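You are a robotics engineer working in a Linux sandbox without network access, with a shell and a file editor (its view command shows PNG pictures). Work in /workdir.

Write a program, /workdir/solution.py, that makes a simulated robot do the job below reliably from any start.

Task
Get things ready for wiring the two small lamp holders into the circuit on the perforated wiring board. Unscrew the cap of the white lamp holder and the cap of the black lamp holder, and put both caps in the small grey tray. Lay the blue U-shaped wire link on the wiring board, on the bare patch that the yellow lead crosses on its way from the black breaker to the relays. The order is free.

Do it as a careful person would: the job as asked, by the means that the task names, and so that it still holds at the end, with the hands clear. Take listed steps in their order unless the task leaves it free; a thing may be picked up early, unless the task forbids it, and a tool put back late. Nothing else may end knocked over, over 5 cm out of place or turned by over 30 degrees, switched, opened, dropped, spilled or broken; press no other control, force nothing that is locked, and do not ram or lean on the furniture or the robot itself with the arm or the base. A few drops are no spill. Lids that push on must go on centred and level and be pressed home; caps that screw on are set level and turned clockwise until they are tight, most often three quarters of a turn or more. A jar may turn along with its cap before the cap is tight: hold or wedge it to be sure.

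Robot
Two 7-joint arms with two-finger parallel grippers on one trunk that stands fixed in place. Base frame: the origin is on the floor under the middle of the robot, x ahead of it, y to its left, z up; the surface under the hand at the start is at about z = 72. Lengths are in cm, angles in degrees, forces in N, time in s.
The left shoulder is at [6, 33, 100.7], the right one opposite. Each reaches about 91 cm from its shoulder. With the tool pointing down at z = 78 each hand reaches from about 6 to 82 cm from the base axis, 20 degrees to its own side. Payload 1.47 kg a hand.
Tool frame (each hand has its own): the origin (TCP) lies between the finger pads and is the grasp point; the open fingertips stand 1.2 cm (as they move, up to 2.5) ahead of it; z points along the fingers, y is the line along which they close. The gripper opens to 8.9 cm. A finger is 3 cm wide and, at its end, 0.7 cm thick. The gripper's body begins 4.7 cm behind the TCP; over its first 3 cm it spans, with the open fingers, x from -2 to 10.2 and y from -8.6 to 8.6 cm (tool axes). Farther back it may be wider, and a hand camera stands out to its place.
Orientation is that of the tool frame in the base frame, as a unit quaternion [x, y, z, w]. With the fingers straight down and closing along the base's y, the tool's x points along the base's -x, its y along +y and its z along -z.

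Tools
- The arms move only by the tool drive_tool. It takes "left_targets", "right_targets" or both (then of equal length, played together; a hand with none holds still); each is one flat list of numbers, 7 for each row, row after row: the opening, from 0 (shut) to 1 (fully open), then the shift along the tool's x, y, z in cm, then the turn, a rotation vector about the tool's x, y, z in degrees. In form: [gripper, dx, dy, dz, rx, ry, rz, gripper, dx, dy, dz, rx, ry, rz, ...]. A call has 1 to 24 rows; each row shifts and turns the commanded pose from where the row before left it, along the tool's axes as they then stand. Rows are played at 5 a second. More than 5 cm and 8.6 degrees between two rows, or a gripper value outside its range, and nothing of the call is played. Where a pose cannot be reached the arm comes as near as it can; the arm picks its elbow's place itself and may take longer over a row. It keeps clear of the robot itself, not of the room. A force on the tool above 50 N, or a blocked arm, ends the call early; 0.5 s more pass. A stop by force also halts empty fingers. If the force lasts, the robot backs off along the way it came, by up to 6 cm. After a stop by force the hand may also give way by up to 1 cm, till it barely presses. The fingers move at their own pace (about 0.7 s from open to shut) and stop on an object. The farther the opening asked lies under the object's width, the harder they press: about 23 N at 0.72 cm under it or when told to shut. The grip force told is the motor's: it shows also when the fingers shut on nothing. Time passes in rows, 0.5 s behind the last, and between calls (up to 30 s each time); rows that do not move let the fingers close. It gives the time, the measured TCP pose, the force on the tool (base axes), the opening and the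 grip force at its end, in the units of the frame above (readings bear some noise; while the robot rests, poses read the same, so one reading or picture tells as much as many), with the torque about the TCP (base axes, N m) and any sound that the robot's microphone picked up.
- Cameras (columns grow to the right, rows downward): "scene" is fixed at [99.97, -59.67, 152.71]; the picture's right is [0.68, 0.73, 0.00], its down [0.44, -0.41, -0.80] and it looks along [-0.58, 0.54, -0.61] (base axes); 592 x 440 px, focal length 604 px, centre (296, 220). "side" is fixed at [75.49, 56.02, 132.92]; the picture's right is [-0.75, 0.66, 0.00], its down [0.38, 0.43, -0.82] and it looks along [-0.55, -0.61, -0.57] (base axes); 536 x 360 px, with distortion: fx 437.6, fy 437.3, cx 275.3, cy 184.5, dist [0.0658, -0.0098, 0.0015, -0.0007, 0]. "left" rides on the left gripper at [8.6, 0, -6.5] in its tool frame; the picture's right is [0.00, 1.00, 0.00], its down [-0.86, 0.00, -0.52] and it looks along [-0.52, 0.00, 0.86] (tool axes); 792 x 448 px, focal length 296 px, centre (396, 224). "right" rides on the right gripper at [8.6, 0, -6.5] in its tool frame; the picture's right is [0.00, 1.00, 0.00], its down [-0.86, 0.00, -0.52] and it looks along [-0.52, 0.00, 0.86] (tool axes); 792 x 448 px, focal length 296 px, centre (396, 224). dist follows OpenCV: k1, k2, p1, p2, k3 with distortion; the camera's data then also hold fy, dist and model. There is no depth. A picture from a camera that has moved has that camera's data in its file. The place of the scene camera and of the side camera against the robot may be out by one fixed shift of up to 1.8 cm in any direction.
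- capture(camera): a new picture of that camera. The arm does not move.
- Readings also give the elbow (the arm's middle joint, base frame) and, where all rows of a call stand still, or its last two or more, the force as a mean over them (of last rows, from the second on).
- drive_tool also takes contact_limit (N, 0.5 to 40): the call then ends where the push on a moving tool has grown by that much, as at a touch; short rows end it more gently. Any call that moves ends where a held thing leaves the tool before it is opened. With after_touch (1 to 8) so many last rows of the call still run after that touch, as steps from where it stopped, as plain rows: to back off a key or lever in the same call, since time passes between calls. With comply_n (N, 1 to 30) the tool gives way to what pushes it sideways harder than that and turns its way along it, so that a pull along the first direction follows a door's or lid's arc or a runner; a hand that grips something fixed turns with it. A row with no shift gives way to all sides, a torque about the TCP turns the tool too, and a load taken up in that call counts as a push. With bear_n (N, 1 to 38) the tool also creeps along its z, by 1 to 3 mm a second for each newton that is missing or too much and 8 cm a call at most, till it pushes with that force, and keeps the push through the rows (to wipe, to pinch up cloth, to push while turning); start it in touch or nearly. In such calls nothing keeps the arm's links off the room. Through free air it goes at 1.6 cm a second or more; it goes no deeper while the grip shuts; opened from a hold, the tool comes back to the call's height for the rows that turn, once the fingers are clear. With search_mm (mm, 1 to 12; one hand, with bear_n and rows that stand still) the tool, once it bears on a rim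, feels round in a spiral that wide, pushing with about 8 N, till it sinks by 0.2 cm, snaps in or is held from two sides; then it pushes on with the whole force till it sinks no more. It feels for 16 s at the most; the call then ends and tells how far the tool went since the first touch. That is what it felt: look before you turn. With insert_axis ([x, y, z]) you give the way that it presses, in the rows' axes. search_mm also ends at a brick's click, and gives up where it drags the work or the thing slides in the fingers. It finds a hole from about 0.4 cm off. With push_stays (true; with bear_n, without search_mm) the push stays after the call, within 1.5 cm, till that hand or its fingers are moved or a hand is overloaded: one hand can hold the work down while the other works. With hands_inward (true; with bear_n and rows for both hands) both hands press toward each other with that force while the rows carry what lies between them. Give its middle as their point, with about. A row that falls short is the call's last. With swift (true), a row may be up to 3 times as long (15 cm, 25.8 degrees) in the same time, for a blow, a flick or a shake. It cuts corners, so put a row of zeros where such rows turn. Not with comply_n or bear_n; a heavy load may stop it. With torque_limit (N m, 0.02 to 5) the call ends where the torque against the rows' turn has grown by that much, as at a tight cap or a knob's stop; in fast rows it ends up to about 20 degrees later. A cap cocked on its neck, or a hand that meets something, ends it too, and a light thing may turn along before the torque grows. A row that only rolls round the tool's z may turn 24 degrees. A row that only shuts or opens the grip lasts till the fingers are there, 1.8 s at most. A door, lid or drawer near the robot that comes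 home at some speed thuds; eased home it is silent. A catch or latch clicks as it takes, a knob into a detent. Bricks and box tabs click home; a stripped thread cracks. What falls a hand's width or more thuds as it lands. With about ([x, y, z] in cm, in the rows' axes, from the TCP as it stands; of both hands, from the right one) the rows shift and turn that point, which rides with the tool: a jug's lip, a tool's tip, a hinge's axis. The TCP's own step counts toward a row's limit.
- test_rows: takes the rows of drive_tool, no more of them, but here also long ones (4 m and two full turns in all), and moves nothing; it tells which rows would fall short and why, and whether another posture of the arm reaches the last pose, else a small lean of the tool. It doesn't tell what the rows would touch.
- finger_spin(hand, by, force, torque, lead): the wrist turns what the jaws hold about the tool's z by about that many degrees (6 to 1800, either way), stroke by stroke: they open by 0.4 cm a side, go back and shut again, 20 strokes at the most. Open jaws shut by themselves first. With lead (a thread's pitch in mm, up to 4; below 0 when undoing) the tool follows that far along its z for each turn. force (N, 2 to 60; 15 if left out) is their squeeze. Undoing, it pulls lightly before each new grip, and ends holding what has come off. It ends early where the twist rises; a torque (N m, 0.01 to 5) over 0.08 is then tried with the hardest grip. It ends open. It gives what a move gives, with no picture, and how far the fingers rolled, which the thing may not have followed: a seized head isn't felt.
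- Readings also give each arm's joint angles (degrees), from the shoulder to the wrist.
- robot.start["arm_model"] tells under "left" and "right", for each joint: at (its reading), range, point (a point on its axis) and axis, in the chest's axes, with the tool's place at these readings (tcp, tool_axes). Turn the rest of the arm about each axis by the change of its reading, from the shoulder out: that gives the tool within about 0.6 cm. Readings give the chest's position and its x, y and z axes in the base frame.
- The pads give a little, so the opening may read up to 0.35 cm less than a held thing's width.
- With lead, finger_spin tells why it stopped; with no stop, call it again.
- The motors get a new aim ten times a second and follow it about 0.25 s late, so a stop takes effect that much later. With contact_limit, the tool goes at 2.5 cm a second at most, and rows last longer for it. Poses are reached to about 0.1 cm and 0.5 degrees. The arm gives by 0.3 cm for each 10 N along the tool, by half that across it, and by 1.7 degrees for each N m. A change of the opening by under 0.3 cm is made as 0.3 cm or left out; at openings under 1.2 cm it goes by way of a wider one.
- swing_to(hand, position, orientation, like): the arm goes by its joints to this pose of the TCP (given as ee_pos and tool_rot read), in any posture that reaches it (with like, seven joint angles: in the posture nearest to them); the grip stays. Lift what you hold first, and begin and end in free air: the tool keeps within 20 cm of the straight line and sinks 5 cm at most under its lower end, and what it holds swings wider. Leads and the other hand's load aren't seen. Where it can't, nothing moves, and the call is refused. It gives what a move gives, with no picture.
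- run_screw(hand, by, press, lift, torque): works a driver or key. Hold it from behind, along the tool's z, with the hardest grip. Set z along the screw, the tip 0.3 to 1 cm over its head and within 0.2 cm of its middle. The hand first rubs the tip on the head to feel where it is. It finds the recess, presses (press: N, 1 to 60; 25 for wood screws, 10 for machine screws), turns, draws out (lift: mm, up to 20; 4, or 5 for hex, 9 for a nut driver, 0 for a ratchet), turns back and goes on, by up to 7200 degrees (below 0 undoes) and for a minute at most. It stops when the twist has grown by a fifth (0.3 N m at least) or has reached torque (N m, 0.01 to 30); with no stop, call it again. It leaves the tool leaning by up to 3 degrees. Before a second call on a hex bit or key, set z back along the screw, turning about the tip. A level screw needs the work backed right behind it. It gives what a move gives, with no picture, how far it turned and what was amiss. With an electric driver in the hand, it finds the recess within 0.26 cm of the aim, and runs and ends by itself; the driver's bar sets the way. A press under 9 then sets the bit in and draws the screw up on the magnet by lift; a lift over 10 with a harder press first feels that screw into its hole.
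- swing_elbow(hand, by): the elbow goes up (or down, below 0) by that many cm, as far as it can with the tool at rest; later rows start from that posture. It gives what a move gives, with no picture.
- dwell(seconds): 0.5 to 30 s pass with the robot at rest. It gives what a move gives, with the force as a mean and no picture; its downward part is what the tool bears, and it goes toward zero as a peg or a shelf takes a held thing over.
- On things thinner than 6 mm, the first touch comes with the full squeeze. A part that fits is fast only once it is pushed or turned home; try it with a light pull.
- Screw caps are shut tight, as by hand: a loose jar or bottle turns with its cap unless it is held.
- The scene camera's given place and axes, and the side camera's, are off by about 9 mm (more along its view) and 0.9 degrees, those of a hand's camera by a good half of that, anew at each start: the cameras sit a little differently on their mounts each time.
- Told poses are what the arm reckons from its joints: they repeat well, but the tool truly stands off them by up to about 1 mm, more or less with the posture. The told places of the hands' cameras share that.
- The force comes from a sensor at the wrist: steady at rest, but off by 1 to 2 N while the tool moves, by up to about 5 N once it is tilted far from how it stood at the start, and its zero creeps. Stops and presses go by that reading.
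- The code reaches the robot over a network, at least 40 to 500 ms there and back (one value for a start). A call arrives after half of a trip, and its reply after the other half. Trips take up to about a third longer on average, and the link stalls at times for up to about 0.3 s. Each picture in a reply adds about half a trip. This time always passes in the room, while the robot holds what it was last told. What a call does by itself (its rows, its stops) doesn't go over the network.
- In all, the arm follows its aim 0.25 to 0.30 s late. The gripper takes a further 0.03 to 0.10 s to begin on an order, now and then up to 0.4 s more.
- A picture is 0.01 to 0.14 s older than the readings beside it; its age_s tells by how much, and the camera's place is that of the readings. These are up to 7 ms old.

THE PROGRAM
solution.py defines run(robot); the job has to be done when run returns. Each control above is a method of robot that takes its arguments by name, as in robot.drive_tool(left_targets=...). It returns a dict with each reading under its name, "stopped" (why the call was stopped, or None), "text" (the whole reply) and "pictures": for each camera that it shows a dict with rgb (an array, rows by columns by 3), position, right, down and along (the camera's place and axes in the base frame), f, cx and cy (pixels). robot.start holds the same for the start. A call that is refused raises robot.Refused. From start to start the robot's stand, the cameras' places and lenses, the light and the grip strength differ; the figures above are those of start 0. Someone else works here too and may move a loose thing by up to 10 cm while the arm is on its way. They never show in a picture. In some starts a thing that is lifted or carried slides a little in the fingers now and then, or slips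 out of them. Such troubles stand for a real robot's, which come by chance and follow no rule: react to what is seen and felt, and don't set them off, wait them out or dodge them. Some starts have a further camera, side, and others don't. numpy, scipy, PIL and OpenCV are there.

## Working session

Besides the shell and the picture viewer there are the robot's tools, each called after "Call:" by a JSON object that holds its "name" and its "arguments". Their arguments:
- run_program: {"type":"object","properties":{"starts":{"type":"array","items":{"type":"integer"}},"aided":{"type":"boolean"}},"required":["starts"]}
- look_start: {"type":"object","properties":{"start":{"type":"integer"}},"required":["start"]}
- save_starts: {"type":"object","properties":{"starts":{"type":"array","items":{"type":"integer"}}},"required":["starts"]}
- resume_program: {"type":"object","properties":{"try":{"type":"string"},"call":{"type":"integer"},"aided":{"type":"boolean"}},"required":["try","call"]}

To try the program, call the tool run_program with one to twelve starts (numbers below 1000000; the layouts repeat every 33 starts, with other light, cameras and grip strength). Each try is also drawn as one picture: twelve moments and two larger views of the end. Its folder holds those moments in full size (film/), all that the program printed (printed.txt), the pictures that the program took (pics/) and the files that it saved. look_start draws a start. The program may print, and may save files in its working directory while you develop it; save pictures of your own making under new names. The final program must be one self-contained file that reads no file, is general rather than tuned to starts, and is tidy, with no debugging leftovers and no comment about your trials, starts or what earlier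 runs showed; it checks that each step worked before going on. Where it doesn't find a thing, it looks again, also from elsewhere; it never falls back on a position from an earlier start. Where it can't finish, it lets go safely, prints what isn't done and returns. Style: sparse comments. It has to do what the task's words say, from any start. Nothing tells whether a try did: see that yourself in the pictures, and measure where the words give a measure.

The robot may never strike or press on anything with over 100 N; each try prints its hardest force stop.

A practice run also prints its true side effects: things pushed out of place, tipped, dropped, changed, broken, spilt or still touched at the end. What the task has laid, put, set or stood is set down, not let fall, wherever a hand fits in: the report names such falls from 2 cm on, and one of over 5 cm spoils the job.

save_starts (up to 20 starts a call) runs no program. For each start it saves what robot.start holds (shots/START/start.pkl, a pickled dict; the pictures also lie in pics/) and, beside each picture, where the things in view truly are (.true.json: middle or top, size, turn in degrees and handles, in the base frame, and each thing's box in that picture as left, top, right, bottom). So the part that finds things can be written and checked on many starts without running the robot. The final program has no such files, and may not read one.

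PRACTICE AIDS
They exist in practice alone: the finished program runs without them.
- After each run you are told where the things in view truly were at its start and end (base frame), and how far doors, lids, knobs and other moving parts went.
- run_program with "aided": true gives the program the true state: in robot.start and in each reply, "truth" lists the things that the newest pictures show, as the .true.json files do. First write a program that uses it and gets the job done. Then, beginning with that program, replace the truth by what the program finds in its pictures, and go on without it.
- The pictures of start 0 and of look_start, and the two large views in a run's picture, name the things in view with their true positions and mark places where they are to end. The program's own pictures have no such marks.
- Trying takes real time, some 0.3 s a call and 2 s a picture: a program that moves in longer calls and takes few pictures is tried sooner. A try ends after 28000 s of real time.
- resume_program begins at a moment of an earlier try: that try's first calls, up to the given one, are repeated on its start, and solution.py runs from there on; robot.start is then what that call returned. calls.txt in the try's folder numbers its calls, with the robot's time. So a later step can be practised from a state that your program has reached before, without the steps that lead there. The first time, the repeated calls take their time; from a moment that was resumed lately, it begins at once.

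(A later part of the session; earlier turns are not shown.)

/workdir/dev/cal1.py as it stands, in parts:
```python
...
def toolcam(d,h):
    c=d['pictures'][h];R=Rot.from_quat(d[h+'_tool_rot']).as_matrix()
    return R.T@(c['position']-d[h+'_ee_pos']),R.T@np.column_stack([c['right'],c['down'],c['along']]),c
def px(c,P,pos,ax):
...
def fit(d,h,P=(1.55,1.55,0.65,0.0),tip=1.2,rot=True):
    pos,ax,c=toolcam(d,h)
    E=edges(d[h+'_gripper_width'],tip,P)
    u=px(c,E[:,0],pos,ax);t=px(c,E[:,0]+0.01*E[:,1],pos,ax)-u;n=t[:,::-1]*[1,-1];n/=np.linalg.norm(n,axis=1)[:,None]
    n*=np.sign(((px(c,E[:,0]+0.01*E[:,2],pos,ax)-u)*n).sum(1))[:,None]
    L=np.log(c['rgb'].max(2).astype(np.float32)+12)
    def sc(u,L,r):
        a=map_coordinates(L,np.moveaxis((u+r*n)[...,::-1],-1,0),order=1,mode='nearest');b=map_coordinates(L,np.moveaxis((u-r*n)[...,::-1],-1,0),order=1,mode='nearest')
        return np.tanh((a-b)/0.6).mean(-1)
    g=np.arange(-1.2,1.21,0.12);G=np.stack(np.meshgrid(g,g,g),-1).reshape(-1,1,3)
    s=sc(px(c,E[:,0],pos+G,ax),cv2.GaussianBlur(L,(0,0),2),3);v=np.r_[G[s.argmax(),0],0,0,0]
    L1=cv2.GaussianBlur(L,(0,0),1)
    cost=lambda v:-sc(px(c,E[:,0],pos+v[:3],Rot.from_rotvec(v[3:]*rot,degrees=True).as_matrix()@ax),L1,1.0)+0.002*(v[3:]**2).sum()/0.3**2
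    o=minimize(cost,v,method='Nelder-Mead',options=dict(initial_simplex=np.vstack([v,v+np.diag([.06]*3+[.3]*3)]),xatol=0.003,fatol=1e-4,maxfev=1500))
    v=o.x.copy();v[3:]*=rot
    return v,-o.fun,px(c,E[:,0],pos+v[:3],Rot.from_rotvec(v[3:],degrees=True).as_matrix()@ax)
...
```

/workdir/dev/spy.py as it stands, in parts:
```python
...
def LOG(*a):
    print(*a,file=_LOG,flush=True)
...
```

```bash
cd /workdir && mkdir -p old && cp -r src old/src1 && cat > src/base.py <<'E'
"""Unscrews both lamp holder caps into the tray and lays the blue link on the wiring board.

Lengths are in cm, angles in degrees, forces in N. A pose is (x, y, yaw) on the desk.
A heading is the direction from the downward hand to its camera.
"""
import cv2
import numpy as np
from scipy.ndimage import distance_transform_edt, map_coordinates
from scipy.optimize import minimize
from scipy.spatial.transform import Rotation


class Setback(Exception):
    pass


def wrap(angle, period=360):
    return (angle + period / 2) % period - period / 2


def direction(angle):
    return np.array([np.cos(np.radians(angle)), np.sin(np.radians(angle))])


def bearing(vector):
    return np.degrees(np.arctan2(vector[1], vector[0]))


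def apart(a, b):
    return np.hypot(a[0] - b[0], a[1] - b[1])


def ramp(value, low, high):
    return np.clip((value - low) / (high - low), 0, 1)


def turned(xy, angle):
    c, s = direction(angle)
    return np.asarray(xy) @ np.array([[c, s], [-s, c]])


def beside(pose, offset):
    return pose[:2] + turned(offset, pose[2])


def within(points, pose, half, centre=(0, 0)):
    return bool(np.all(np.abs(turned(points[..., :2] - pose[:2], -pose[2]) - centre) < half))


def placed(shape, pose):
    return np.column_stack([beside(pose, shape[:, :2]), shape[:, 2] + DESK])


def grid(centre, half, step):
    axes = [np.arange(-h, h + step / 2, step) + c for c, h in zip(centre, half)]
    return np.stack(np.meshgrid(*axes, indexing="ij"), -1)


def block(centre, half, top):
    return np.insert(grid(centre, half, 0.4).reshape(-1, 2), 2, top, 1)


def rounded(half, radius, z):
    ring = direction(np.arange(7.5, 360, 15)).T
    return np.insert(np.sign(ring) * (np.array(half) - radius) + radius * ring, 2, z, 1)


def revolved(*profile):
    return np.vstack([rounded((radius, radius), radius, z) for radius, z in profile])


# Shapes of the things, each in its own frame, with heights above the desk.
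BODY = revolved((1.85, 0), (1.9, 3.5))
CAP = revolved((1.72, 0), (1.72, 1.5), (0.68, 2.7))
HOLDER = np.vstack([BODY, CAP + [0, 0, 3.5]])
LINK = np.array([(x, side * y) for side in (1, -1) for x, y in (
    (-1.5, 0.1), (-1.4, 0.35), (-1.2, 0.53), (-0.9, 0.63), (-0.55, 0.66), (-0.2, 0.6), (0.15, 0.54), (0.5, 0.52))])
TRAY = np.vstack([rounded((8.3, 5.8), 1, 0), rounded((8.5, 6), 1, 2.2)])
TRAY_HALF, TRAY_FLOOR = (8.2, 5.7), 0.4
TRAY_WALLS = np.vstack([block((0, side * 5.9), (8.4, 0), 2.2) for side in (1, -1)]
                       + [block((side * 8.4, 0), (0, 5.9), 2.2) for side in (1, -1)])
BOARD = np.vstack([rounded((9.7, 12.25), 1.2, 0), rounded((9.7, 12.25), 1.2, 0.6), rounded((8.9, 11.4), 1, 1.6)])
BOARD_HALF, BOARD_TOP = (9.4, 12.0), 1.6
LEAD = np.array([(-6.6, 12.6, 2.6), (-5.2, 13.9, 2.8), (-3.3, 12.3, 3.2), (-2.3, 10.5, 3.6), (-1.3, 8.7, 4.0),
                 (0.4, 6.5, 5.2), (0.3, 4.0, 6.4), (0.2, 1.5, 7.6)])
BOARD_PARTS = np.vstack([block((0, 0), BOARD_HALF, BOARD_TOP), block((-6, 7.6), (2, 3.4), 5.0),
                         block((-5.9, -1.7), (1.8, 2.6), 3.6), block((4.1, -1.8), (4.2, 4.8), 9.4), LEAD])
PATCH_CENTRE, PATCH_HALF = (2.5, 7.0), (4.2, 3.2)

DESK = 72.0
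WORK_AREA = (42.0, 0.0), (18.0, 48.0)
LOOKOUTS = (42, 12), (42, -20), (38, 30), (38, -4), (38, -36), (52, 22), (52, -10)
FULL_OPENING = 8.9
TRAVEL_Z, SURVEY_Z = 88.0, 100.0
E
cat > src/view.py <<'E'


def sample(field, pixels):
    return map_coordinates(field, np.moveaxis(pixels[..., ::-1], -1, 0), order=1, cval=np.nan)


def seen_mean(values, least=0.5):
    seen = np.isfinite(values)
    return values[seen].sum() / max(seen.sum(), least * len(values))


def climb(score, start, steps):
    start = np.array(start, float)
    simplex = np.vstack([np.zeros(len(steps)), np.eye(len(steps))])
    best = minimize(lambda v: -score(start + v * steps), simplex[0], method="Nelder-Mead",
                    options=dict(initial_simplex=simplex, xatol=0.04, fatol=1e-3))
    return -best.fun, start + best.x * steps


class View:
    def __init__(self, picture, shift=np.zeros(3), turn=np.zeros(3)):
        axes = np.column_stack([picture["right"], picture["down"], picture["along"]])
        self.axes = Rotation.from_rotvec(turn, degrees=True).as_matrix() @ axes
        self.pos = np.array(picture["position"], float) + shift
        self.focal = picture["f"]
        self.centre = np.array([picture["cx"], picture["cy"]]) - 0.5
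        self.logs = np.log(cv2.GaussianBlur(picture["rgb"].astype(np.float32), (0, 0), 0.7) + 10)

    def project(self, points):
        local = (points - self.pos) @ self.axes
        return self.focal * local[..., :2] / np.maximum(local[..., 2:], 0.1) + self.centre

    def hull(self, points):
        return cv2.convexHull(self.project(points).astype(np.float32))[:, 0]

    def hide(self, points):
        mask = np.zeros(self.logs.shape[:2], np.uint8)
        cv2.fillConvexPoly(mask, np.int32(self.hull(points)), 1)
        self.logs[mask > 0] = np.nan

    def plan(self, field, xy, z):
        return sample(field, self.project(np.insert(xy, 2, z, -1)))

    def cue(self, colour):
        """A field that rises towards the colour, and a soft mask of that colour."""
        red, green, blue = np.moveaxis(self.logs, 2, 0)
        greenness = 2 * green - red - blue
        if colour == "blue":
            return blue - red, ramp(blue - np.maximum(red, green - 0.1), 0.15, 0.45)
        if colour == "yellow":
            return green - blue, ramp(greenness, 0.15, 0.35) * (red > green - 0.05)
        wooden = (red - blue > 0.2) & (red - blue < 1.0) & (red - green > 0.1) & (green - blue > 0.03)
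        wood_red, _, wood_blue = np.median(self.logs[wooden], 0) if wooden.any() else np.zeros(3)
        if colour == "black":
            return 1.2 * blue - 2.2 * red, ramp(wood_red - np.maximum(red, blue), 0.3, 0.7)
        cooler = (wood_red - wood_blue) - (red - blue)
        neutral = ramp(cooler, 0.28, 0.42) * ramp(cooler, 0.95, 0.75) * ramp(abs(greenness), 0.3, 0.2)
        return 2 * blue - red, neutral * ramp(blue - wood_blue, 0.3, 0.55)


def tip_reach(width):
    return np.sqrt(5.5 ** 2 - (width / 2 - 0.85) ** 2) - 2.98


def calibrate(picture, pos, rot, width):
    """The hand camera's mounting error (shift and turn, tool axes), from the outline of the fingers."""
    y, tip = width / 2, tip_reach(width)
    edges = [((1.42, y + 0.15, tip), (1.42, y + 0.5, tip), (0, 0, 1), 4),
             ((1.1, y, tip), (-1.0, y, tip), (0, 0, 1), 10),
             ((-1.52, y, tip - 0.5), (-1.52, y, tip - 3), (-1, 0, 0), 10),
             ((1.55, y + 0.65, tip - 0.3), (1.55, y + 0.65, tip - 1.1), (0, 1, 0), 6)]
    rim = np.array([[p, p + np.subtract(b, a) / 100, p + np.divide(out, 100)]
                    for a, b, out, count in edges for p in np.linspace(a, b, count)])
    rim = np.vstack([rim, rim * [1, -1, 1]]) @ rot.T + pos
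    view = View(picture)
    at, along, out = np.moveaxis(view.project(rim), 1, 0)
    normal = (along - at)[:, ::-1] * [1, -1]
    normal *= (np.sign(np.sum((out - at) * normal, 1)) / np.linalg.norm(normal, axis=1))[:, None]
    light = view.logs.max(2)

    def contrast(points, field, gap):
        pixels = view.project(points)
        step = sample(field, pixels + gap * normal) - sample(field, pixels - gap * normal)
        return np.tanh(np.nan_to_num(step) / 0.6).mean(-1)

    def score(error):
        turn = Rotation.from_rotvec(error[3:], degrees=True).as_matrix()
        points = (rim[:, 0] - view.pos - error[:3]) @ turn + view.pos
        return contrast(points, light, 1) - 0.02 * np.sum(error[3:] ** 2)

    shifts = grid((0, 0, 0), (1.5, 1.5, 1.8), 0.12).reshape(-1, 1, 3)
    coarse = shifts[contrast(rim[:, 0] - shifts, cv2.GaussianBlur(light, (0, 0), 2), 3).argmax(), 0]
    quality, error = climb(score, [*coarse, 0, 0, 0], np.array([0.06] * 3 + [0.3] * 3))
    LOG('calibration', quality, error)
    return error.reshape(2, 3) @ rot
E
cat > src/find.py <<'E'


def outline(view, points, count=72):
    hull = view.hull(points)
    loop = np.vstack([hull, hull[:1]])
    length = np.r_[0, np.cumsum(np.linalg.norm(np.diff(loop, axis=0), axis=1))]
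    at = np.linspace(0, length[-1], count, endpoint=False)
    rim = np.column_stack([np.interp(at, length, loop[:, k]) for k in (0, 1)])
    along = np.roll(rim, -1, 0) - np.roll(rim, 1, 0)
    return rim, along[:, ::-1] * [1, -1] / (np.linalg.norm(along, axis=1, keepdims=True) + 1e-6)


def fit_outline(view, cue, shape, pose, turns):
    """Moves a shape's outline onto the edges in the picture. A fit is (score from 0 to 1, pose)."""
    field, mask = cue
    per_cm = view.focal / np.linalg.norm(view.pos - [*pose[:2], DESK])

    def contrast(values, gap):
        rim, out = outline(view, placed(shape, np.r_[values, 0]))
        step = sample(field, rim - gap * out) - sample(field, rim + gap * out)
        return seen_mean(np.tanh(step / 0.45), 0.6)

    values, steps = pose[:2 + turns], np.array([0.5, 0.5, 3])[:2 + turns]
    for gap, scale in ((0.8 * per_cm, 1), (0.3 * per_cm, 0.4), (1.3, 0.15)):
        _, values = climb(lambda v: contrast(v, gap), values, steps * scale)
    pose = np.r_[values, 0][:3]
    rim, out = outline(view, placed(shape, pose))
    inside = seen_mean(sample(mask, rim - 0.5 * per_cm * out), 0.1)
    outside = seen_mean(1 - sample(mask, rim + 0.8 * per_cm * out), 0.1)
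    return max(contrast(values, max(2, 0.2 * per_cm)), 0) * ramp(inside, 0.1, 0.65) * outside, pose


def peaks(view, mask, z, half, margin, angles, area, count):
    """Poses where the mask fills the edge of a rectangle and not its surroundings."""
    xy = grid(area[0], np.add(area[1], max(half) + 4), 0.5)
    plan = np.nan_to_num(view.plan(mask, xy, z) - 0.5)
    offsets = grid((0, 0), [np.ceil(np.hypot(*half) + margin + 2)] * 2, 0.5)
    replies = []
    for angle in angles:
        edge = (np.abs(turned(offsets, -angle)) - half).max(-1)
        inner, outer = (edge < 0) & (edge > -2), (edge > margin) & (edge < margin + 1.5)
        replies.append(cv2.filter2D(plan, -1, inner / inner.sum() - outer / outer.sum()))
    reply, best = np.max(replies, 0), np.argmax(replies, 0)
    reply[(np.abs(xy - area[0]) > area[1]).any(-1)] = 0
    for _ in range(count):
        at = np.unravel_index(reply.argmax(), reply.shape)
        if reply[at] < 0.15:
            return
        yield np.array([*xy[at], angles[best[at]]])
        reply[np.linalg.norm(xy - xy[at], axis=-1) < 2.5] = 0


def find_box(view, shape):
    cue, (*half, top) = view.cue("white"), shape.max(0)
    return [fit_outline(view, cue, shape, pose, True)
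            for pose in peaks(view, cue[1], DESK + top / 2, half, 0.7, range(-90, 90, 5), WORK_AREA, 3)]


def find_board(view):
    """Board outlines, turned so that the yellow lead runs where it belongs."""
    yellow = view.cue("yellow")[1]
    fits = []
    for score, pose in find_box(view, BOARD):
        for turn in (0, 180):
            pixels = view.project(placed(LEAD, pose + [0, 0, turn])[:, None] + block((0, 0), (1.2, 1.2), 0, 0.1))
            share = np.nan_to_num(sample(yellow, pixels)).mean(1)
            if np.sum((share > 0.015) & (share < 0.4)) >= 3:
                fits.append((score, pose + [0, 0, turn]))
    return fits


def find_round(view, colour, shape, area=WORK_AREA):
    cue, height = view.cue(colour), DESK + (shape[:, 2].min() + shape[:, 2].max()) / 2
    return [fit_outline(view, cue, shape, pose, False)
            for pose in peaks(view, cue[1], height, (1.6, 1.6), 1.5, [0], area, 8)]


def find_cap_in_tray(view, colour, tray):
    if colour == "black":
        fits = find_round(view, colour, CAP + [0, 0, TRAY_FLOOR], (tray[:2], (7, 7)))
        return [fit for fit in fits if within(fit[1], tray, (7.5, 5))]
    # white on light grey shows best by the dark hole in its top
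    spots = beside(tray, grid((0, 0), (7.2, 4.7), 0.08).reshape(-1, 2))
    light, top = view.logs.mean(2), DESK + TRAY_FLOOR + CAP[:, 2].max()
    middle = view.plan(light, spots, top)
    around = view.plan(light, spots[:, None] + revolved((0.55, 0), (0.8, 0), (1.1, 0))[:, :2], top).min(1)
    depth = np.nan_to_num(around - middle) * (around > np.nanmedian(middle) - 0.4)
    return [(min(depth.max(), 1), np.array([*spots[depth.argmax()], 0]))]


def find_link(view, floor):
    mask = view.cue("blue")[1]
    xy = grid(*WORK_AREA, 0.12)
    _, _, stats, middles = cv2.connectedComponentsWithStats(np.uint8(view.plan(mask, xy, DESK) > 0.4))
    around = np.vstack([LINK * [1, 0] + [0.6, 0], (LINK + [0.6, 0]) * 1.9 - [0.6, 0]])
    fits = []
    for (*_, width, height, area), middle in zip(stats, middles):
        if not (25 < area < 400 and 10 < max(width, height) < 45):
            continue
        spot = on_desk = xy[0, 0] + 0.12 * middle[::-1]
        for _ in range(2):
            z = floor(spot) + 0.15
            spot = on_desk + (view.pos[:2] - on_desk) * (z - DESK) / (view.pos[2] - DESK)

        def score(pose):
            on, off = (view.plan(mask, beside(pose, points), z) for points in (LINK, around))
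            return seen_mean(on, 0.8) - seen_mean(off)

        start = max((np.r_[spot + 0.6 * direction(angle), angle] for angle in range(0, 360, 15)), key=score)
        fits.append(climb(score, start, np.array([0.15, 0.15, 8])))
    return fits


def free_spot(view, tray, caps):
    """The emptiest place for a cap along the middle of the tray, in the tray's frame."""
    offsets = grid((0, 0), (7.6, 4.0), 0.1)
    xy = beside(tray, offsets)
    plan = np.nan_to_num(np.dstack([view.plan(layer, xy, DESK + TRAY_FLOOR) for layer in np.moveaxis(view.logs, 2, 0)]))
    clutter = np.abs(plan - np.median(plan, (0, 1))).max(2)
    disc = cv2.getStructuringElement(cv2.MORPH_ELLIPSE, (37, 37))
    cost = cv2.filter2D(ramp(clutter, 0.15, 0.4), -1, disc / disc.sum()) + 0.002 * np.linalg.norm(offsets, axis=2)
    for cap in caps:
        cost += ramp(np.abs(turned(xy - cap[:2], -tray[2])[..., 0]), 4.8, 0)
    cost[(np.abs(offsets) > (5.3, 1.1)).any(2)] = np.inf
    return offsets.reshape(-1, 2)[cost.argmin()]
E
sed -i 's/def block(centre, half, top):/def block(centre, half, top, step=0.4):/; s/grid(centre, half, 0.4).reshape/grid(centre, half, step).reshape/; s/from scipy.ndimage import distance_transform_edt, map_coordinates/from scipy.ndimage import map_coordinates/' src/base.py
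cat > src/hand.py <<'E'


def upright(heading):
    c, s = direction(heading)
    return np.array([[c, s, 0], [s, -c, 0], [0, 0, -1]])


def clearance(obstacles, xy, tip_z, heading, opening):
    """Room between the obstacles and a downward hand, up to 1 cm."""
    half = opening / 2
    parts = ((0.2, 1.5, half + 0.65), (0.8, 1.7, half + 1.4), (2.8, 2.0, half + 2.3), (4.8, 2.0, half + 3.5),
             (6.5, 11.3, 5.6 + 0.72 * half))
    ahead, aside = turned(obstacles[:, :2] - xy, -heading).T
    room = 1.0
    for height, front, side in parts:
        gap = np.maximum.reduce([ahead - front, -ahead - min(front, 2.2), np.abs(aside) - side])
        room = gap[obstacles[:, 2] > tip_z + height].min(initial=room)
    return room


class Hand:
    def __init__(self, robot, side):
        self.robot, self.side = robot, side
        self.sign = 1 if side == "left" else -1
        self.shoulder = np.array([6.0, 33.0 * self.sign])
        self.opening = FULL_OPENING
        self.read(robot.start)
        self.camera_error = calibrate(robot.start["pictures"][side], self.pos, self.rot, self.width)

    def read(self, reply):
        self.pos, self.force, self.joints = (
            np.array(reply[f"{self.side}_{key}"], float) for key in ("ee_pos", "contact_force", "joint angles"))
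        self.rot = Rotation.from_quat(reply[self.side + "_tool_rot"]).as_matrix()
        self.heading = bearing(self.rot[:, 0])
        self.width = reply[self.side + "_gripper_width"]

    @property
    def holding(self):
        return self.opening == 0 and self.width > 0.5

    def look(self):
        view = View(self.robot.capture(camera=self.side)["pictures"][self.side], *self.camera_error @ self.rot.T)
        finger = np.array([(x, self.width / 2 + y, tip_reach(self.width) - back) for x in (-1.8, 1.8)
                           for back, outer in ((-0.15, 0.9), (1.0, 1.6), (3.3, 2.3), (4.8, 2.9)) for y in (-0.2, outer)])
        for side in (1, -1):
            view.hide(finger * [1, side, 1] @ self.rot.T + self.pos)
        if self.holding:
            view.hide(revolved((2, -3.3), (2, 0)) + self.pos)
        return view

    def drive(self, rows, **options):
        for first in range(0, len(rows), 24):
            flat = [float(v) for row in rows[first:first + 24] for v in (self.opening / FULL_OPENING, *row)]
            reply = self.robot.drive_tool(**{self.side + "_targets": flat}, **options)
            self.read(reply)
            if reply["stopped"]:
                raise Setback(reply["stopped"])

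    def swing(self, xy):
        return wrap(bearing(xy[:2] - self.shoulder) - bearing(self.pos[:2] - self.shoulder))

    def wrist_at(self, xy, heading):
        """About where the last joint would stand at that place and heading."""
        return wrap(self.joints[6] + self.sign * (heading - self.heading - self.swing(xy)))

    def move(self, pos, heading=None, step=4.0, **options):
        pos, turn = np.array(pos, float), 0.0
        if heading is not None:
            turn = self.sign * (self.wrist_at(pos, heading) - self.joints[6]) + self.swing(pos)
        count = int(max(np.linalg.norm(pos - self.pos) / step, abs(turn) / 7.5)) + 1
        rows, rot = [], self.rot
        for i in range(1, count + 1):
            new = upright(self.heading + turn * i / count)
            rows.append([*rot.T @ (pos - self.pos) / count, *Rotation.from_matrix(rot.T @ new).as_rotvec(degrees=True)])
            rot = new
        self.drive(rows, **options)

    def to_height(self, z, **options):
        self.move([*self.pos[:2], z], **options)

    def travel(self, xy, z, heading=0.0):
        if apart(self.pos, xy) > 0.5 or abs(wrap(heading - self.heading)) > 5:
            if self.pos[2] < TRAVEL_Z - 1:
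                self.to_height(TRAVEL_Z)
            self.move([*xy[:2], max(z, TRAVEL_Z)], heading)
        if abs(self.pos[2] - z) > 0.5:
            self.move([*xy[:2], z], heading)
        if np.linalg.norm(self.pos - [*xy[:2], z]) > 1.5:
            raise Setback(f"the {self.side} hand fell short")

    def park(self):
        self.travel(np.array([30.0, 38.0 * self.sign]), 103.0)

    def roll(self, angle, step=20):
        count = int(abs(angle) / step) + 1
        self.drive([[0, 0, 0, 0, 0, -angle / count]] * count)

    def grip(self, opening):
        self.opening = opening
        self.drive([[0] * 6] * 2)

    def grasp(self, narrowest, widest):
        self.grip(0)
        if not narrowest < self.width < widest:
            raise Setback(f"the fingers closed to {self.width} cm")

    def lower_to_touch(self, lowest):
        try:
            self.to_height(lowest, step=0.2, contact_limit=2.5)
        except Setback:
            return
        raise Setback("nothing was felt under the hand")

    def press(self, push, zero):
        """Bears down with that force and takes out any sideways strain."""
        reach = self.pos[:2] - self.shoulder
        give = (np.linalg.norm(reach) / 205) ** 2
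        for _ in range(5):
            force = self.force - zero
            missing = push - force[2]
            if abs(missing) < 2 and np.hypot(*force[:2]) < 1.5:
                break
            shift = np.array([*(0.05 * force[:2] - 0.025 * missing * direction(bearing(reach))), -give * missing])
            self.drive([[*self.rot.T @ shift / 3, 0, 0, 0]] * 3 + [[0] * 6])

    def let_go(self):
        """Sets down whatever is held, opens a little and draws back upwards."""
        if self.holding:
            self.lower_to_touch(DESK + 2)
        if self.opening == 0:
            self.grip(self.width + 1.0)
        if self.pos[2] < TRAVEL_Z - 1:
            self.to_height(TRAVEL_Z, step=3)
E
```

```text
(no output)
```

```bash
cd /workdir && cat > src/job.py <<'E'


def unscrew(hand):
    """Turns the gripped cap by its boss and bears down meanwhile, so that the holder stays put on the desk."""
    xy = hand.pos[:2]
    hand.grip(5.5)
    hand.roll(-90 if hand.sign * hand.joints[6] > -60 else 90)
    hand.grasp(*CAP_WIDTHS)  # centres the holder crosswise as well
    hand.grip(5.0)
    for stroke in range(3):
        hand.move([*xy, DESK + 8.2 + 0.1 * stroke])
        hand.roll(-108 - hand.sign * hand.joints[6])
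        zero = hand.force
        hand.grasp(1.0, 2.0)
        hand.press(15, zero)
        if stroke == 0:
            hand.press(28, zero)
            hand.roll(30, step=5)
        for _ in range(3):
            hand.press(22, zero)
            hand.roll(70, step=10)
        hand.press(1, zero)
        hand.grip(5.0)
    hand.move([*xy, ON_HOLDER_Z], step=1, contact_limit=5)
    hand.grasp(*CAP_WIDTHS)


class Job:
    def __init__(self, robot):
        self.robot = robot
        self.hands = [Hand(robot, side) for side in ("left", "right")]
        self.known = {}  # where each thing was last seen or held; a cap is listed once it has been lifted
        self.unscrewed = set()

    def hand_for(self, *places):
        hand, other = sorted(self.hands, key=lambda h: max(apart(h.shoulder, place) for place in places))
        other.park()
        return hand

    def floor(self, xy):
        for name, half, top in (("board", BOARD_HALF, BOARD_TOP), ("tray", TRAY_HALF, TRAY_FLOOR)):
            if name in self.known and within(xy, self.known[name], half):
                return DESK + top
        return DESK

    def obstacles(self, but):
        shapes = {"tray": TRAY_WALLS, "board": BOARD_PARTS}
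        for colour in COLOURS:
            shapes[f"{colour} holder"] = BODY + [0, 0, 0.6] if f"{colour} cap" in self.known else HOLDER
            shapes[f"{colour} cap"] = CAP + [0, 0, 1]
        return np.vstack([placed(shapes[name], pose) for name, pose in self.known.items()
                          if name in shapes and name != but])

    def candidates(self, view, name):
        """Fits for the named thing, and the score that one of them has to reach."""
        if name == "tray":
            return find_box(view, TRAY), 0.8
        if name == "board":
            return find_board(view), 0.52
        if name == "blue link":
            return find_link(view, self.floor), 0.8
        colour, kind = name.split()
        if kind == "holder":
            shapes = (HOLDER, BODY) if f"{colour} cap" in self.known else (HOLDER,)
            fits = [fit for shape in shapes for fit in find_round(view, colour, shape)]
        else:
            fits = [fit for fit in find_round(view, colour, CAP, (self.known[name][:2], (15, 15)))
                    if apart(fit[1], self.known[f"{colour} holder"]) > 2.5]
        return [fit for fit in fits if self.floor(fit[1]) == DESK], 0.62

    def sight(self, view, name):
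        fits, least = self.candidates(view, name)
        SIGHT(name, fits, least)
        return self.note(name, fits, least)

    def note(self, name, fits, least):
        score, pose = max(fits, key=lambda fit: fit[0], default=(0, None))
        if score >= least:
            self.known[name] = pose
        return score >= least

    def survey(self, spot):
        hand = self.hand_for(spot)
        hand.opening = FULL_OPENING
        hand.travel((spot[0] + 2, spot[1]), SURVEY_Z)
        view = hand.look()
        return view, [name for name in STANDING if self.sight(view, name)]

    def search(self, name):
        """A view from above the thing, or None. Looks first where it was last."""
        for spot in [self.known[name], *LOOKOUTS] if name in self.known else LOOKOUTS:
            for _ in range(2):
                view, seen = self.survey(spot)
                if not (name in seen or name not in STANDING and self.sight(view, name)):
                    break
                if apart(self.known[name], spot) < 5:
                    return view
                spot = self.known[name]
        return None

    def find(self, name):
        view = self.search(name)
        if view is None:
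            raise Setback(f"the {name} is not in sight")
        return view

    def best_grasp(self, hand, name, options):
        """Of (offset, turn, opening, drawback) about the thing, the one with room for the hand."""
        pose, obstacles = self.known[name], self.obstacles(name)
        tip_z = DESK + 4.3 if name.endswith("holder") else self.floor(pose)
        rated = []
        for offset, turn, opening, drawback in options:
            xy, heading = beside(pose, offset), pose[2] + turn
            room = clearance(obstacles, xy, tip_z, heading, opening)
            wrist = abs(hand.wrist_at(xy, heading))
            rated.append((room - drawback - 0.0005 * wrist - (wrist > 160), xy, heading, opening))
        return max(rated, key=lambda option: option[0])[1:]

    def hover(self, hand, name, options):
        """Ends just above the thing, once a close look has shown it under the hand."""
        settled = False
        for _ in range(5):
            aim = self.known[name]
            xy, heading, hand.opening = self.best_grasp(hand, name, options)
            hand.travel(xy, self.floor(aim) + 10, heading)
            if settled:
                return
            if not self.sight(hand.look(), name):
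                break
            settled = apart(aim, self.known[name]) < 1 and abs(wrap(aim[2] - self.known[name][2])) < 15
        raise Setback(f"the {name} is no longer where it was")

    def carry(self, hand, name, xy, heading, **options):
        """Takes the held thing there as low as the things on the way allow."""
        obstacles = self.obstacles(name)
        path = np.linspace([*hand.pos[:2], hand.heading], [*xy, hand.heading + hand.turn_to(xy, heading)], 40)
        for z in np.arange(DESK + 5.5, TRAVEL_Z, 0.25):
            if all(clearance(obstacles, pose[:2], z - 3.3, pose[2], hand.width) > 0.4 for pose in path):
                break
        try:
            hand.to_height(z, step=1)
            hand.move([*xy, z], heading, step=2, **options)
        finally:
            self.known[name] = np.r_[hand.pos[:2], 0]

    def pick_up_cap(self, cap):
        hand = self.hand_for(self.known[cap], self.known["tray"])
        self.hover(hand, cap, CAP_GRASPS)
        hand.to_height(DESK + 2.9, step=2, contact_limit=5)
        hand.grasp(2.3, CAP_WIDTHS[1])
        return hand

    def take_off_cap(self, colour):
        cap, holder = f"{colour} cap", f"{colour} holder"
        self.find(holder)
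        hand = self.hand_for(self.known[holder], self.known["tray"])
        self.hover(hand, holder, CAP_GRASPS)
        hand.to_height(ON_HOLDER_Z, step=2, contact_limit=5)
        hand.grasp(*CAP_WIDTHS)
        if colour not in self.unscrewed:
            unscrew(hand)
            self.unscrewed.add(colour)
        stand = self.known[holder] = self.known[cap] = np.r_[hand.pos[:2], 0]
        away = bearing(stand - self.known["tray"])
        hand.to_height(ON_HOLDER_Z + 1, step=0.4)
        hand.move([*stand[:2] - 3 * direction(away), ON_HOLDER_Z + 1], away, step=1.5)
        fits = find_round(hand.look(), colour, BODY, (stand[:2], (3, 3)))
        SIGHT(colour + ' holder', fits, 0.5, 'left behind')
        if not any(score > 0.5 and apart(pose, stand) < 1.3 for score, pose in fits):
            self.unscrewed.remove(colour)
            del self.known[cap]
            hand.move([*stand[:2], ON_HOLDER_Z + 1], step=1.5)
            raise Setback(f"the {holder} came up with its cap")
        return hand

    def cap_to_tray(self, colour):
        """True if the cap is seen in the tray; otherwise makes one attempt to put it there."""
        cap = f"{colour} cap"
        view = self.find("tray")
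        if cap in self.known:
            SIGHT(cap, find_cap_in_tray(view, colour, self.known["tray"]), 0.55, 'in tray')
        if cap in self.known and self.note(cap, find_cap_in_tray(view, colour, self.known["tray"]), 0.55):
            return True
        others = [pose for name, pose in self.known.items() if name.endswith("cap") and name != cap]
        spot = free_spot(view, self.known["tray"], others)
        hand = self.pick_up_cap(cap) if cap in self.known and self.search(cap) else self.take_off_cap(colour)
        for _ in range(3):
            tray = self.known["tray"]
            self.carry(hand, cap, tray[:2] + 2.5 * direction(wrap(tray[2], 180)), wrap(tray[2], 180))
            if not self.sight(hand.look(), "tray"):
                hand.to_height(SURVEY_Z)
                self.sight(hand.look(), "tray")
            elif apart(tray, self.known["tray"]) < 2:
                break
        tray = self.known["tray"]
        self.carry(hand, cap, beside(tray, spot), wrap(tray[2], 180))
        hand.let_go()
        return False

    def link_to_board(self):
        """True if the link is seen on the bare patch; otherwise makes one attempt to lay it there."""
        name = "blue link"
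        self.find("board")
        self.find(name)
        link, board = self.known[name], self.known["board"]
        if within(beside(link, grid((0, 0), (1.6, 0.8), 1.6)), board, PATCH_HALF, PATCH_CENTRE):
            return True
        hand = self.hand_for(link, beside(board, PATCH_CENTRE))
        self.hover(hand, name, LINK_GRASPS)
        link = self.known[name]
        hand.to_height(self.floor(link) + 3.6, step=2, contact_limit=5)
        hand.lower_to_touch(DESK + 1.5)
        hand.grasp(0.8, 3.8)
        # on the side of the patch that the lead leaves free, entered from the board's edge
        ahead = (link[:2] - hand.pos[:2]) @ direction(hand.heading)
        goal = np.array([4.1 + 0.3 * hand.width, 7.5 - 0.5 * ahead])
        if apart(link, beside(board, goal)) > 12:
            self.carry(hand, name, beside(board, goal + [0, 9.5]), board[2] + 90)
        self.carry(hand, name, beside(board, goal), board[2] + 90, contact_limit=5)
        hand.let_go()
        return False

    def attempt(self, step, *arguments):
        try:
            for hand in self.hands:
                hand.let_go()
            return step(*arguments)
        except (Setback, self.robot.Refused) as trouble:
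            print("Setback:", trouble)
            return False

    def stand_clear(self):
        for hand in self.hands:
            hand.park()
        return True


def run(robot):
    job = Job(robot)
    steps = {f"the {colour} cap in the tray": (job.cap_to_tray, colour) for colour in COLOURS}
    steps["the blue link on the wiring board"] = (job.link_to_board,)
    steps["the hands clear"] = (job.stand_clear,)
    for _ in range(2):  # the second round checks that everything still holds
        undone = [goal for goal, step in steps.items() if not any(job.attempt(*step) for _ in range(5))]
    print("Not done: " + "; ".join(undone) if undone else "Done.")
E
cat >> src/base.py <<'E'
ON_HOLDER_Z = DESK + 6.65
COLOURS = "black", "white"
STANDING = "tray", "board", "black holder", "white holder"
CAP_WIDTHS = 3.0, 3.9

# Ways to grasp: offset from the thing, turn against it, opening, drawback.
CAP_GRASPS = [((0, 0), turn, opening, abs(turn) / 600 + (6.5 - opening) / 5)
              for turn in range(-90, 91, 15) for opening in (6.5, 5.0)]
LINK_GRASPS = [((shift - 0.3, 0), turn, opening, 0.2 * abs(shift) + (3.6 - opening) / 3)
               for shift in (0, -1, 1) for turn in (0, 180) for opening in (3.6, 2.6)]
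LINK_GRASPS += [((0, 0), turn, 4.6, 1.0) for turn in (90, -90)]
E
python - <<'E'
p='/workdir/src/hand.py';s=open(p).read()
s=s.replace('''    def move(self, pos, heading=None, step=4.0, **options):
        pos, turn = np.array(pos, float), 0.0
        if heading is not None:
            turn = self.sign * (self.wrist_at(pos, heading) - self.joints[6]) + self.swing(pos)
''','''    def turn_to(self, xy, heading):
        """The turn to that heading which keeps the last joint within its range."""
        return self.sign * (self.wrist_at(xy, heading) - self.joints[6]) + self.swing(xy)

    def move(self, pos, heading=None, step=4.0, **options):
        pos = np.array(pos, float)
        turn = 0.0 if heading is None else self.turn_to(pos, heading)
''')
s=s.replace('''        if apart(self.pos, xy) > 0.5 or abs(wrap(heading - self.heading)) > 5:
            if self.pos[2] < TRAVEL_Z - 1:
                self.to_height(TRAVEL_Z)
            self.move([*xy[:2], max(z, TRAVEL_Z)], heading)
        if abs(self.pos[2] - z) > 0.5:
            self.move([*xy[:2], z], heading)
        if np.linalg''','''        if apart(self.pos, xy) > 1.2 or abs(wrap(heading - self.heading)) > 20:
            if self.pos[2] < TRAVEL_Z - 1:
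                self.to_height(TRAVEL_Z)
            self.move([*xy[:2], max(z, TRAVEL_Z)], heading)
        self.move([*xy[:2], z], heading)
        if np.linalg''')
open(p,'w').write(s)
E
cat > dev/spy.py <<'E'

import pickle
_LOG=open('log.txt','w')
SPY=None
def LOG(*a):
    print(*a,file=_LOG,flush=True)
TRUE={'tray':'grey link tray','board':'free corner of the practice board','blue link':'blue wire link','black holder':'black lamp holder','white holder':'white lamp holder','black cap':'black holder cap','white cap':'white holder cap'}
def SIGHT(name,fits,least,tag=''):
    fits=sorted(fits,key=lambda f:-f[0]);t=SPY.T.get(TRUE[name]);c=None
    if t:
        c=np.array(t.get('centre',t.get('top')))[:2]
        if name=='board': c=c-turned((2.5,7),t['yaw']+90)
    good=[f for f in fits if c is not None and apart(f[1],c)<1.5];bad=[f for f in fits if c is None or apart(f[1],c)>=1.5]
    LOG('SIGHT',SPY.n,'|',name,tag,'|',round(float(good[0][0]),2) if good else 0,round(float(bad[0][0]),2) if bad else 0,least,'|',np.round(good[0][1][:2]-c,2) if good else '', np.round(bad[0][1],1) if bad else '')
class Spy:
    def __init__(s,robot):
        s._r=robot; s.start=robot.start; s.Refused=robot.Refused; s.T={}; s.n=0; s.last=robot.start; s.shots=[]; s.note(robot.start,'start')
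    def note(s,o,name):
        if 'left_ee_pos' in o: s.last=o
        for t in o.get('truth') or []:
            k=t['name']; c=t.get('centre',t.get('top'))
            if k in s.T and c is not None:
                p=s.T[k]; d=np.array(c)-p.get('centre',p.get('top'))
                held=min(np.linalg.norm(np.array(s.last[h+'_ee_pos'])-c)+(0 if s.last[h+'_grip_force']>8 and s.last[h+'_gripper_width']>0.5 else 99) for h in('left','right'))<8
                if np.linalg.norm(d)>0.7 and not held:
                    m=f"MOVED call {s.n} {k} {p.get('centre',p.get('top'))}->{c} yaw {p.get('yaw')}->{t.get('yaw')} tilt {t.get('tilt')} L {s.last['left_ee_pos']} R {s.last['right_ee_pos']}"
                    print(m);LOG(m)
            s.T[k]=t
        if o.get('stopped'): LOG('STOP',s.n,o['stopped'][:90])
        if name=='capture':
            pickle.dump(dict(T=dict(s.T),seen=o.get('truth'),pictures=o['pictures'],last={k:v for k,v in s.last.items() if k not in('pictures','truth','arm_model')}),open(f'cap{s.n:03d}.pkl','wb'))
        return o
    def __getattr__(s,name):
        def call(**k):
            s.n+=1
            o=s.note(getattr(s._r,name)(**k),name)
            if name=='drive_tool':
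                h='left' if 'left_targets' in k else 'right'
                LOG('  ',s.n,h,o[h+'_ee_pos'],'hd',round(bearing(Rotation.from_quat(o[h+'_tool_rot']).as_matrix()[:,0])),'w',o[h+'_gripper_width'],'F',o[h+'_contact_force'],'Tz',o[h+'_wrist_torque'][2],'j7',o[h+'_joint angles'][6])
            return o
        return call
_run=run
def run(robot):
    global SPY
    np.set_printoptions(precision=2,suppress=True,linewidth=200)
    SPY=Spy(robot)
    _run(SPY)
    for k in('black lamp holder','white lamp holder','black holder cap','white holder cap','blue wire link','grey link tray','free corner of the practice board'):
        t=SPY.T.get(k)
        if t: LOG('END',k,t.get('centre',t.get('top')),t.get('yaw'),t.get('tilt'))
E
cat > dev/dbg.sh <<'E'
#!/bin/bash
cd /workdir; cat src/base.py src/view.py src/find.py src/hand.py src/job.py "$@" dev/spy.py > solution.py
E
chmod +x dev/dbg.sh; dev/dbg.sh; python -m pyflakes solution.py 2>&1 | head; python -c "import ast;ast.parse(open('/workdir/solution.py').read())"; wc -l solution.py
```

```text
python3.13: No module named pyflakes
755 solution.py
```

Call:
{"name": "run_program", "arguments": {"starts": [0,10], "aided": true}}

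```text
start 0: the program ran to its end; ended at 1390 s after 845 calls; force stops 0; side effects: none; picture: runs/013_start0/film.png
truly, at the start (base frame, cm): blue wire link middle [32.3, 8.0, 72.1], turned 0.0 degrees; free corner of the practice board top [46.5, -15.0, 73.6], turned -90.0 degrees; white lamp holder middle [40.0, 30.0, 73.7], turned -90.0 degrees; black lamp holder middle [45.0, 5.0, 73.7], turned -90.0 degrees; first relay dial cover middle [49.3, -20.3, 81.4], turned to -0.0 degrees (shut 0.0, open 110.0); first relay current dial middle [49.5, -20.4, 81.1], turned to 0.0 degrees (shut 0.0, open 126.0); first relay test button middle [49.5, -21.7, 81.4], slid to -0.0 (shut 0.0, open 0.2); first relay reset button middle [48.9, -22.9, 81.2], slid to -0.0 (shut 0.0, open 0.2); feed lead relay end middle [47.0, -20.0, 79.6], turned -3.0 degrees; second relay dial cover middle [49.1, -25.0, 81.4], turned to -0.0 degrees (shut 0.0, open 110.0); second relay current dial middle [49.2, -25.1, 81.1], turned to 63.0 degrees (shut 0.0, open 126.0); second relay test button middle [49.3, -26.4, 81.4], slid to -0.0 (shut 0.0, open 0.2); second relay reset button middle [48.6, -27.6, 81.2], slid to -0.0 (shut 0.0, open 0.2); yellow feed lead middle [42.0, -13.7, 77.0]; breaker lever middle [38.1, -14.4, 76.9], turned to -22.0 degrees (shut -22.0, open 22.0); white holder cap middle [40.0, 30.0, 76.8], turned -90.0 degrees
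truly, at the end (base frame, cm): blue wire link middle [48.4, -14.1, 73.7], turned 89.0 degrees; free corner of the practice board top [46.5, -15.0, 73.6], turned -90.0 degrees; white lamp holder middle [40.2, 30.2, 73.7], turned -83.0 degrees; black lamp holder middle [46.2, 3.1, 73.7], turned -2.0 degrees; second relay dial cover middle [49.1, -25.0, 81.4], turned to -0.0 degrees (shut 0.0, open 110.0); green rocker switch middle [38.1, -23.7, 75.4], turned to -8.0 degrees (shut -8.0, open 8.0); first relay dial cover middle [49.3, -20.3, 81.4], turned to -0.0 degrees (shut 0.0, open 110.0); white charging cable middle [50.1, 39.9, 74.9]; red switch lead middle [39.3, -20.9, 74.2]; red switch lead end middle [37.4, -18.4, 74.5], turned 91.0 degrees; narrow red wire link middle [32.9, 20.5, 72.5], turned 10.0 degrees; breaker lever middle [38.1, -14.4, 76.9], turned to -22.0 degrees (shut -22.0, open 22.0); wiring practice board middle [44.0, -22.0, 76.6], turned -90.0 degrees; narrow black wire link middle [38.0, 20.2, 72.5], turned 33.0 degrees; white holder cap middle [39.7, 18.4, 73.7], turned 107.0 degrees; grey link tray middle [38.0, 18.0, 73.1], turned 0.0 degrees
truly, parts that move: first relay dial cover turns from 0 (shut) to 110 (open) degrees: -0 at the start, -0 to -0 on the way, -0 at the end; first relay current dial turns from 0 (shut) to 126 (open) degrees: 0 at the start, 0 to 0 on the way, 0 at the end; first relay test button slides from 0 (shut) to 2 (open) mm: -0 at the start, -0 to -0 on the way, -0 at the end; first relay reset button slides from 0 (shut) to 2 (open) mm: -0 at the start, -0 to -0 on the way, -0 at the end; second relay dial cover turns from 0 (shut) to 110 (open) degrees: -0 at the start, -0 to -0 on the way, -0 at the end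; second relay current dial turns from 0 (shut) to 126 (open) degrees: 63 at the start, 63 to 63 on the way, 63 at the end; second relay test button slides from 0 (shut) to 2 (open) mm: -0 at the start, -0 to -0 on the way, -0 at the end; second relay reset button slides from 0 (shut) to 2 (open) mm: -0 at the start, -0 to -0 on the way, -0 at the end
Setback: the black holder came up with its cap
Setback: the black holder came up with its cap
Setback: the fingers closed to 2.32 cm
Setback: the black holder came up with its cap
Setback: the black holder came up with its cap
Setback: the black holder came up with its cap
Setback: the black holder came up with its cap
Setback: the black holder came up with its cap
Setback: the fingers closed to 2.29 cm
Setback: the black holder came up with its cap
Not done: the black cap in the tray

start 10: the program ran to its end; ended at 463 s after 251 calls; force stops 0; side effects: none; picture: runs/013_start10/film.png
truly, at the start (base frame, cm): blue wire link middle [32.3, -2.0, 72.1], turned 0.0 degrees; free corner of the practice board top [46.5, -25.0, 73.6], turned -90.0 degrees; white lamp holder middle [40.0, 20.0, 73.7], turned -90.0 degrees; black lamp holder middle [45.0, -5.0, 73.7], turned -90.0 degrees; first relay dial cover middle [49.3, -30.3, 81.4], turned to -0.0 degrees (shut 0.0, open 110.0); first relay current dial middle [49.5, -30.4, 81.1], turned to 0.0 degrees (shut 0.0, open 126.0); first relay test button middle [49.5, -31.7, 81.4], slid to -0.0 (shut 0.0, open 0.2); first relay first upper screw middle [47.8, -30.0, 80.3], turned to 0.0 degrees (shut 0.0, open 540.0); first relay reset button middle [48.9, -32.9, 81.2], slid to -0.0 (shut 0.0, open 0.2); first relay second upper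 screw middle [47.8, -31.1, 80.3], turned to 540.0 degrees (shut 0.0, open 540.0); feed lead relay end middle [47.0, -30.0, 79.6], turned -3.0 degrees; first relay third upper screw middle [47.7, -32.1, 80.3], turned to 540.0 degrees (shut 0.0, open 540.0); second relay dial cover middle [49.1, -35.0, 81.4], turned to -0.0 degrees (shut 0.0, open 110.0); second relay current dial middle [49.2, -35.1, 81.1], turned to 63.0 degrees (shut 0.0, open 126.0); first relay fourth upper screw middle [47.7, -33.2, 80.3], turned to 0.0 degrees (shut 0.0, open 540.0); second relay test button middle [49.3, -36.4, 81.4], slid to -0.0 (shut 0.0, open 0.2)
truly, at the end (base frame, cm): blue wire link middle [48.1, -23.9, 73.7], turned 87.0 degrees; free corner of the practice board top [46.5, -25.0, 73.6], turned -90.0 degrees; white lamp holder middle [40.1, 19.8, 73.7], turned -89.0 degrees; black lamp holder middle [44.8, -5.0, 73.7], turned -88.0 degrees; second relay dial cover middle [49.1, -35.0, 81.4], turned to -0.0 degrees (shut 0.0, open 110.0); green rocker switch middle [38.1, -33.7, 75.4], turned to -8.0 degrees (shut -8.0, open 8.0); first relay dial cover middle [49.3, -30.3, 81.4], turned to -0.0 degrees (shut 0.0, open 110.0); breaker lever middle [38.1, -24.4, 76.9], turned to -22.0 degrees (shut -22.0, open 22.0); breaker front load screw middle [37.4, -27.6, 75.1], turned to 0.0 degrees (shut 0.0, open 540.0); red switch lead end middle [37.4, -28.4, 74.5], turned 91.0 degrees; breaker rear load screw middle [38.9, -27.6, 75.1], turned to 0.0 degrees (shut 0.0, open 540.0); red switch lead middle [39.3, -30.9, 74.2]; yellow feed lead middle [42.0, -23.7, 77.0]; wiring practice board middle [44.0, -32.0, 76.6], turned -90.0 degrees; black lamp cord middle [34.6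, 55.1, 73.8]; feed lead breaker end middle [37.2, -21.0, 74.5], turned -89.0 degrees
truly, parts that move: first relay dial cover turns from 0 (shut) to 110 (open) degrees: -0 at the start, -0 to -0 on the way, -0 at the end; first relay current dial turns from 0 (shut) to 126 (open) degrees: 0 at the start, 0 to 0 on the way, 0 at the end; first relay test button slides from 0 (shut) to 2 (open) mm: -0 at the start, -0 to -0 on the way, -0 at the end; first relay first upper screw turns from 0 (shut) to 540 (open) degrees: 0 at the start, 0 to 0 on the way, 0 at the end; first relay reset button slides from 0 (shut) to 2 (open) mm: -0 at the start, -0 to -0 on the way, -0 at the end; first relay second upper screw turns from 0 (shut) to 540 (open) degrees: 540 at the start, 540 to 540 on the way, 540 at the end; first relay third upper screw turns from 0 (shut) to 540 (open) degrees: 540 at the start, 540 to 540 on the way, 540 at the end; second relay dial cover turns from 0 (shut) to 110 (open) degrees: -0 at the start, -0 to -0 on the way, -0 at the end
Done.
```

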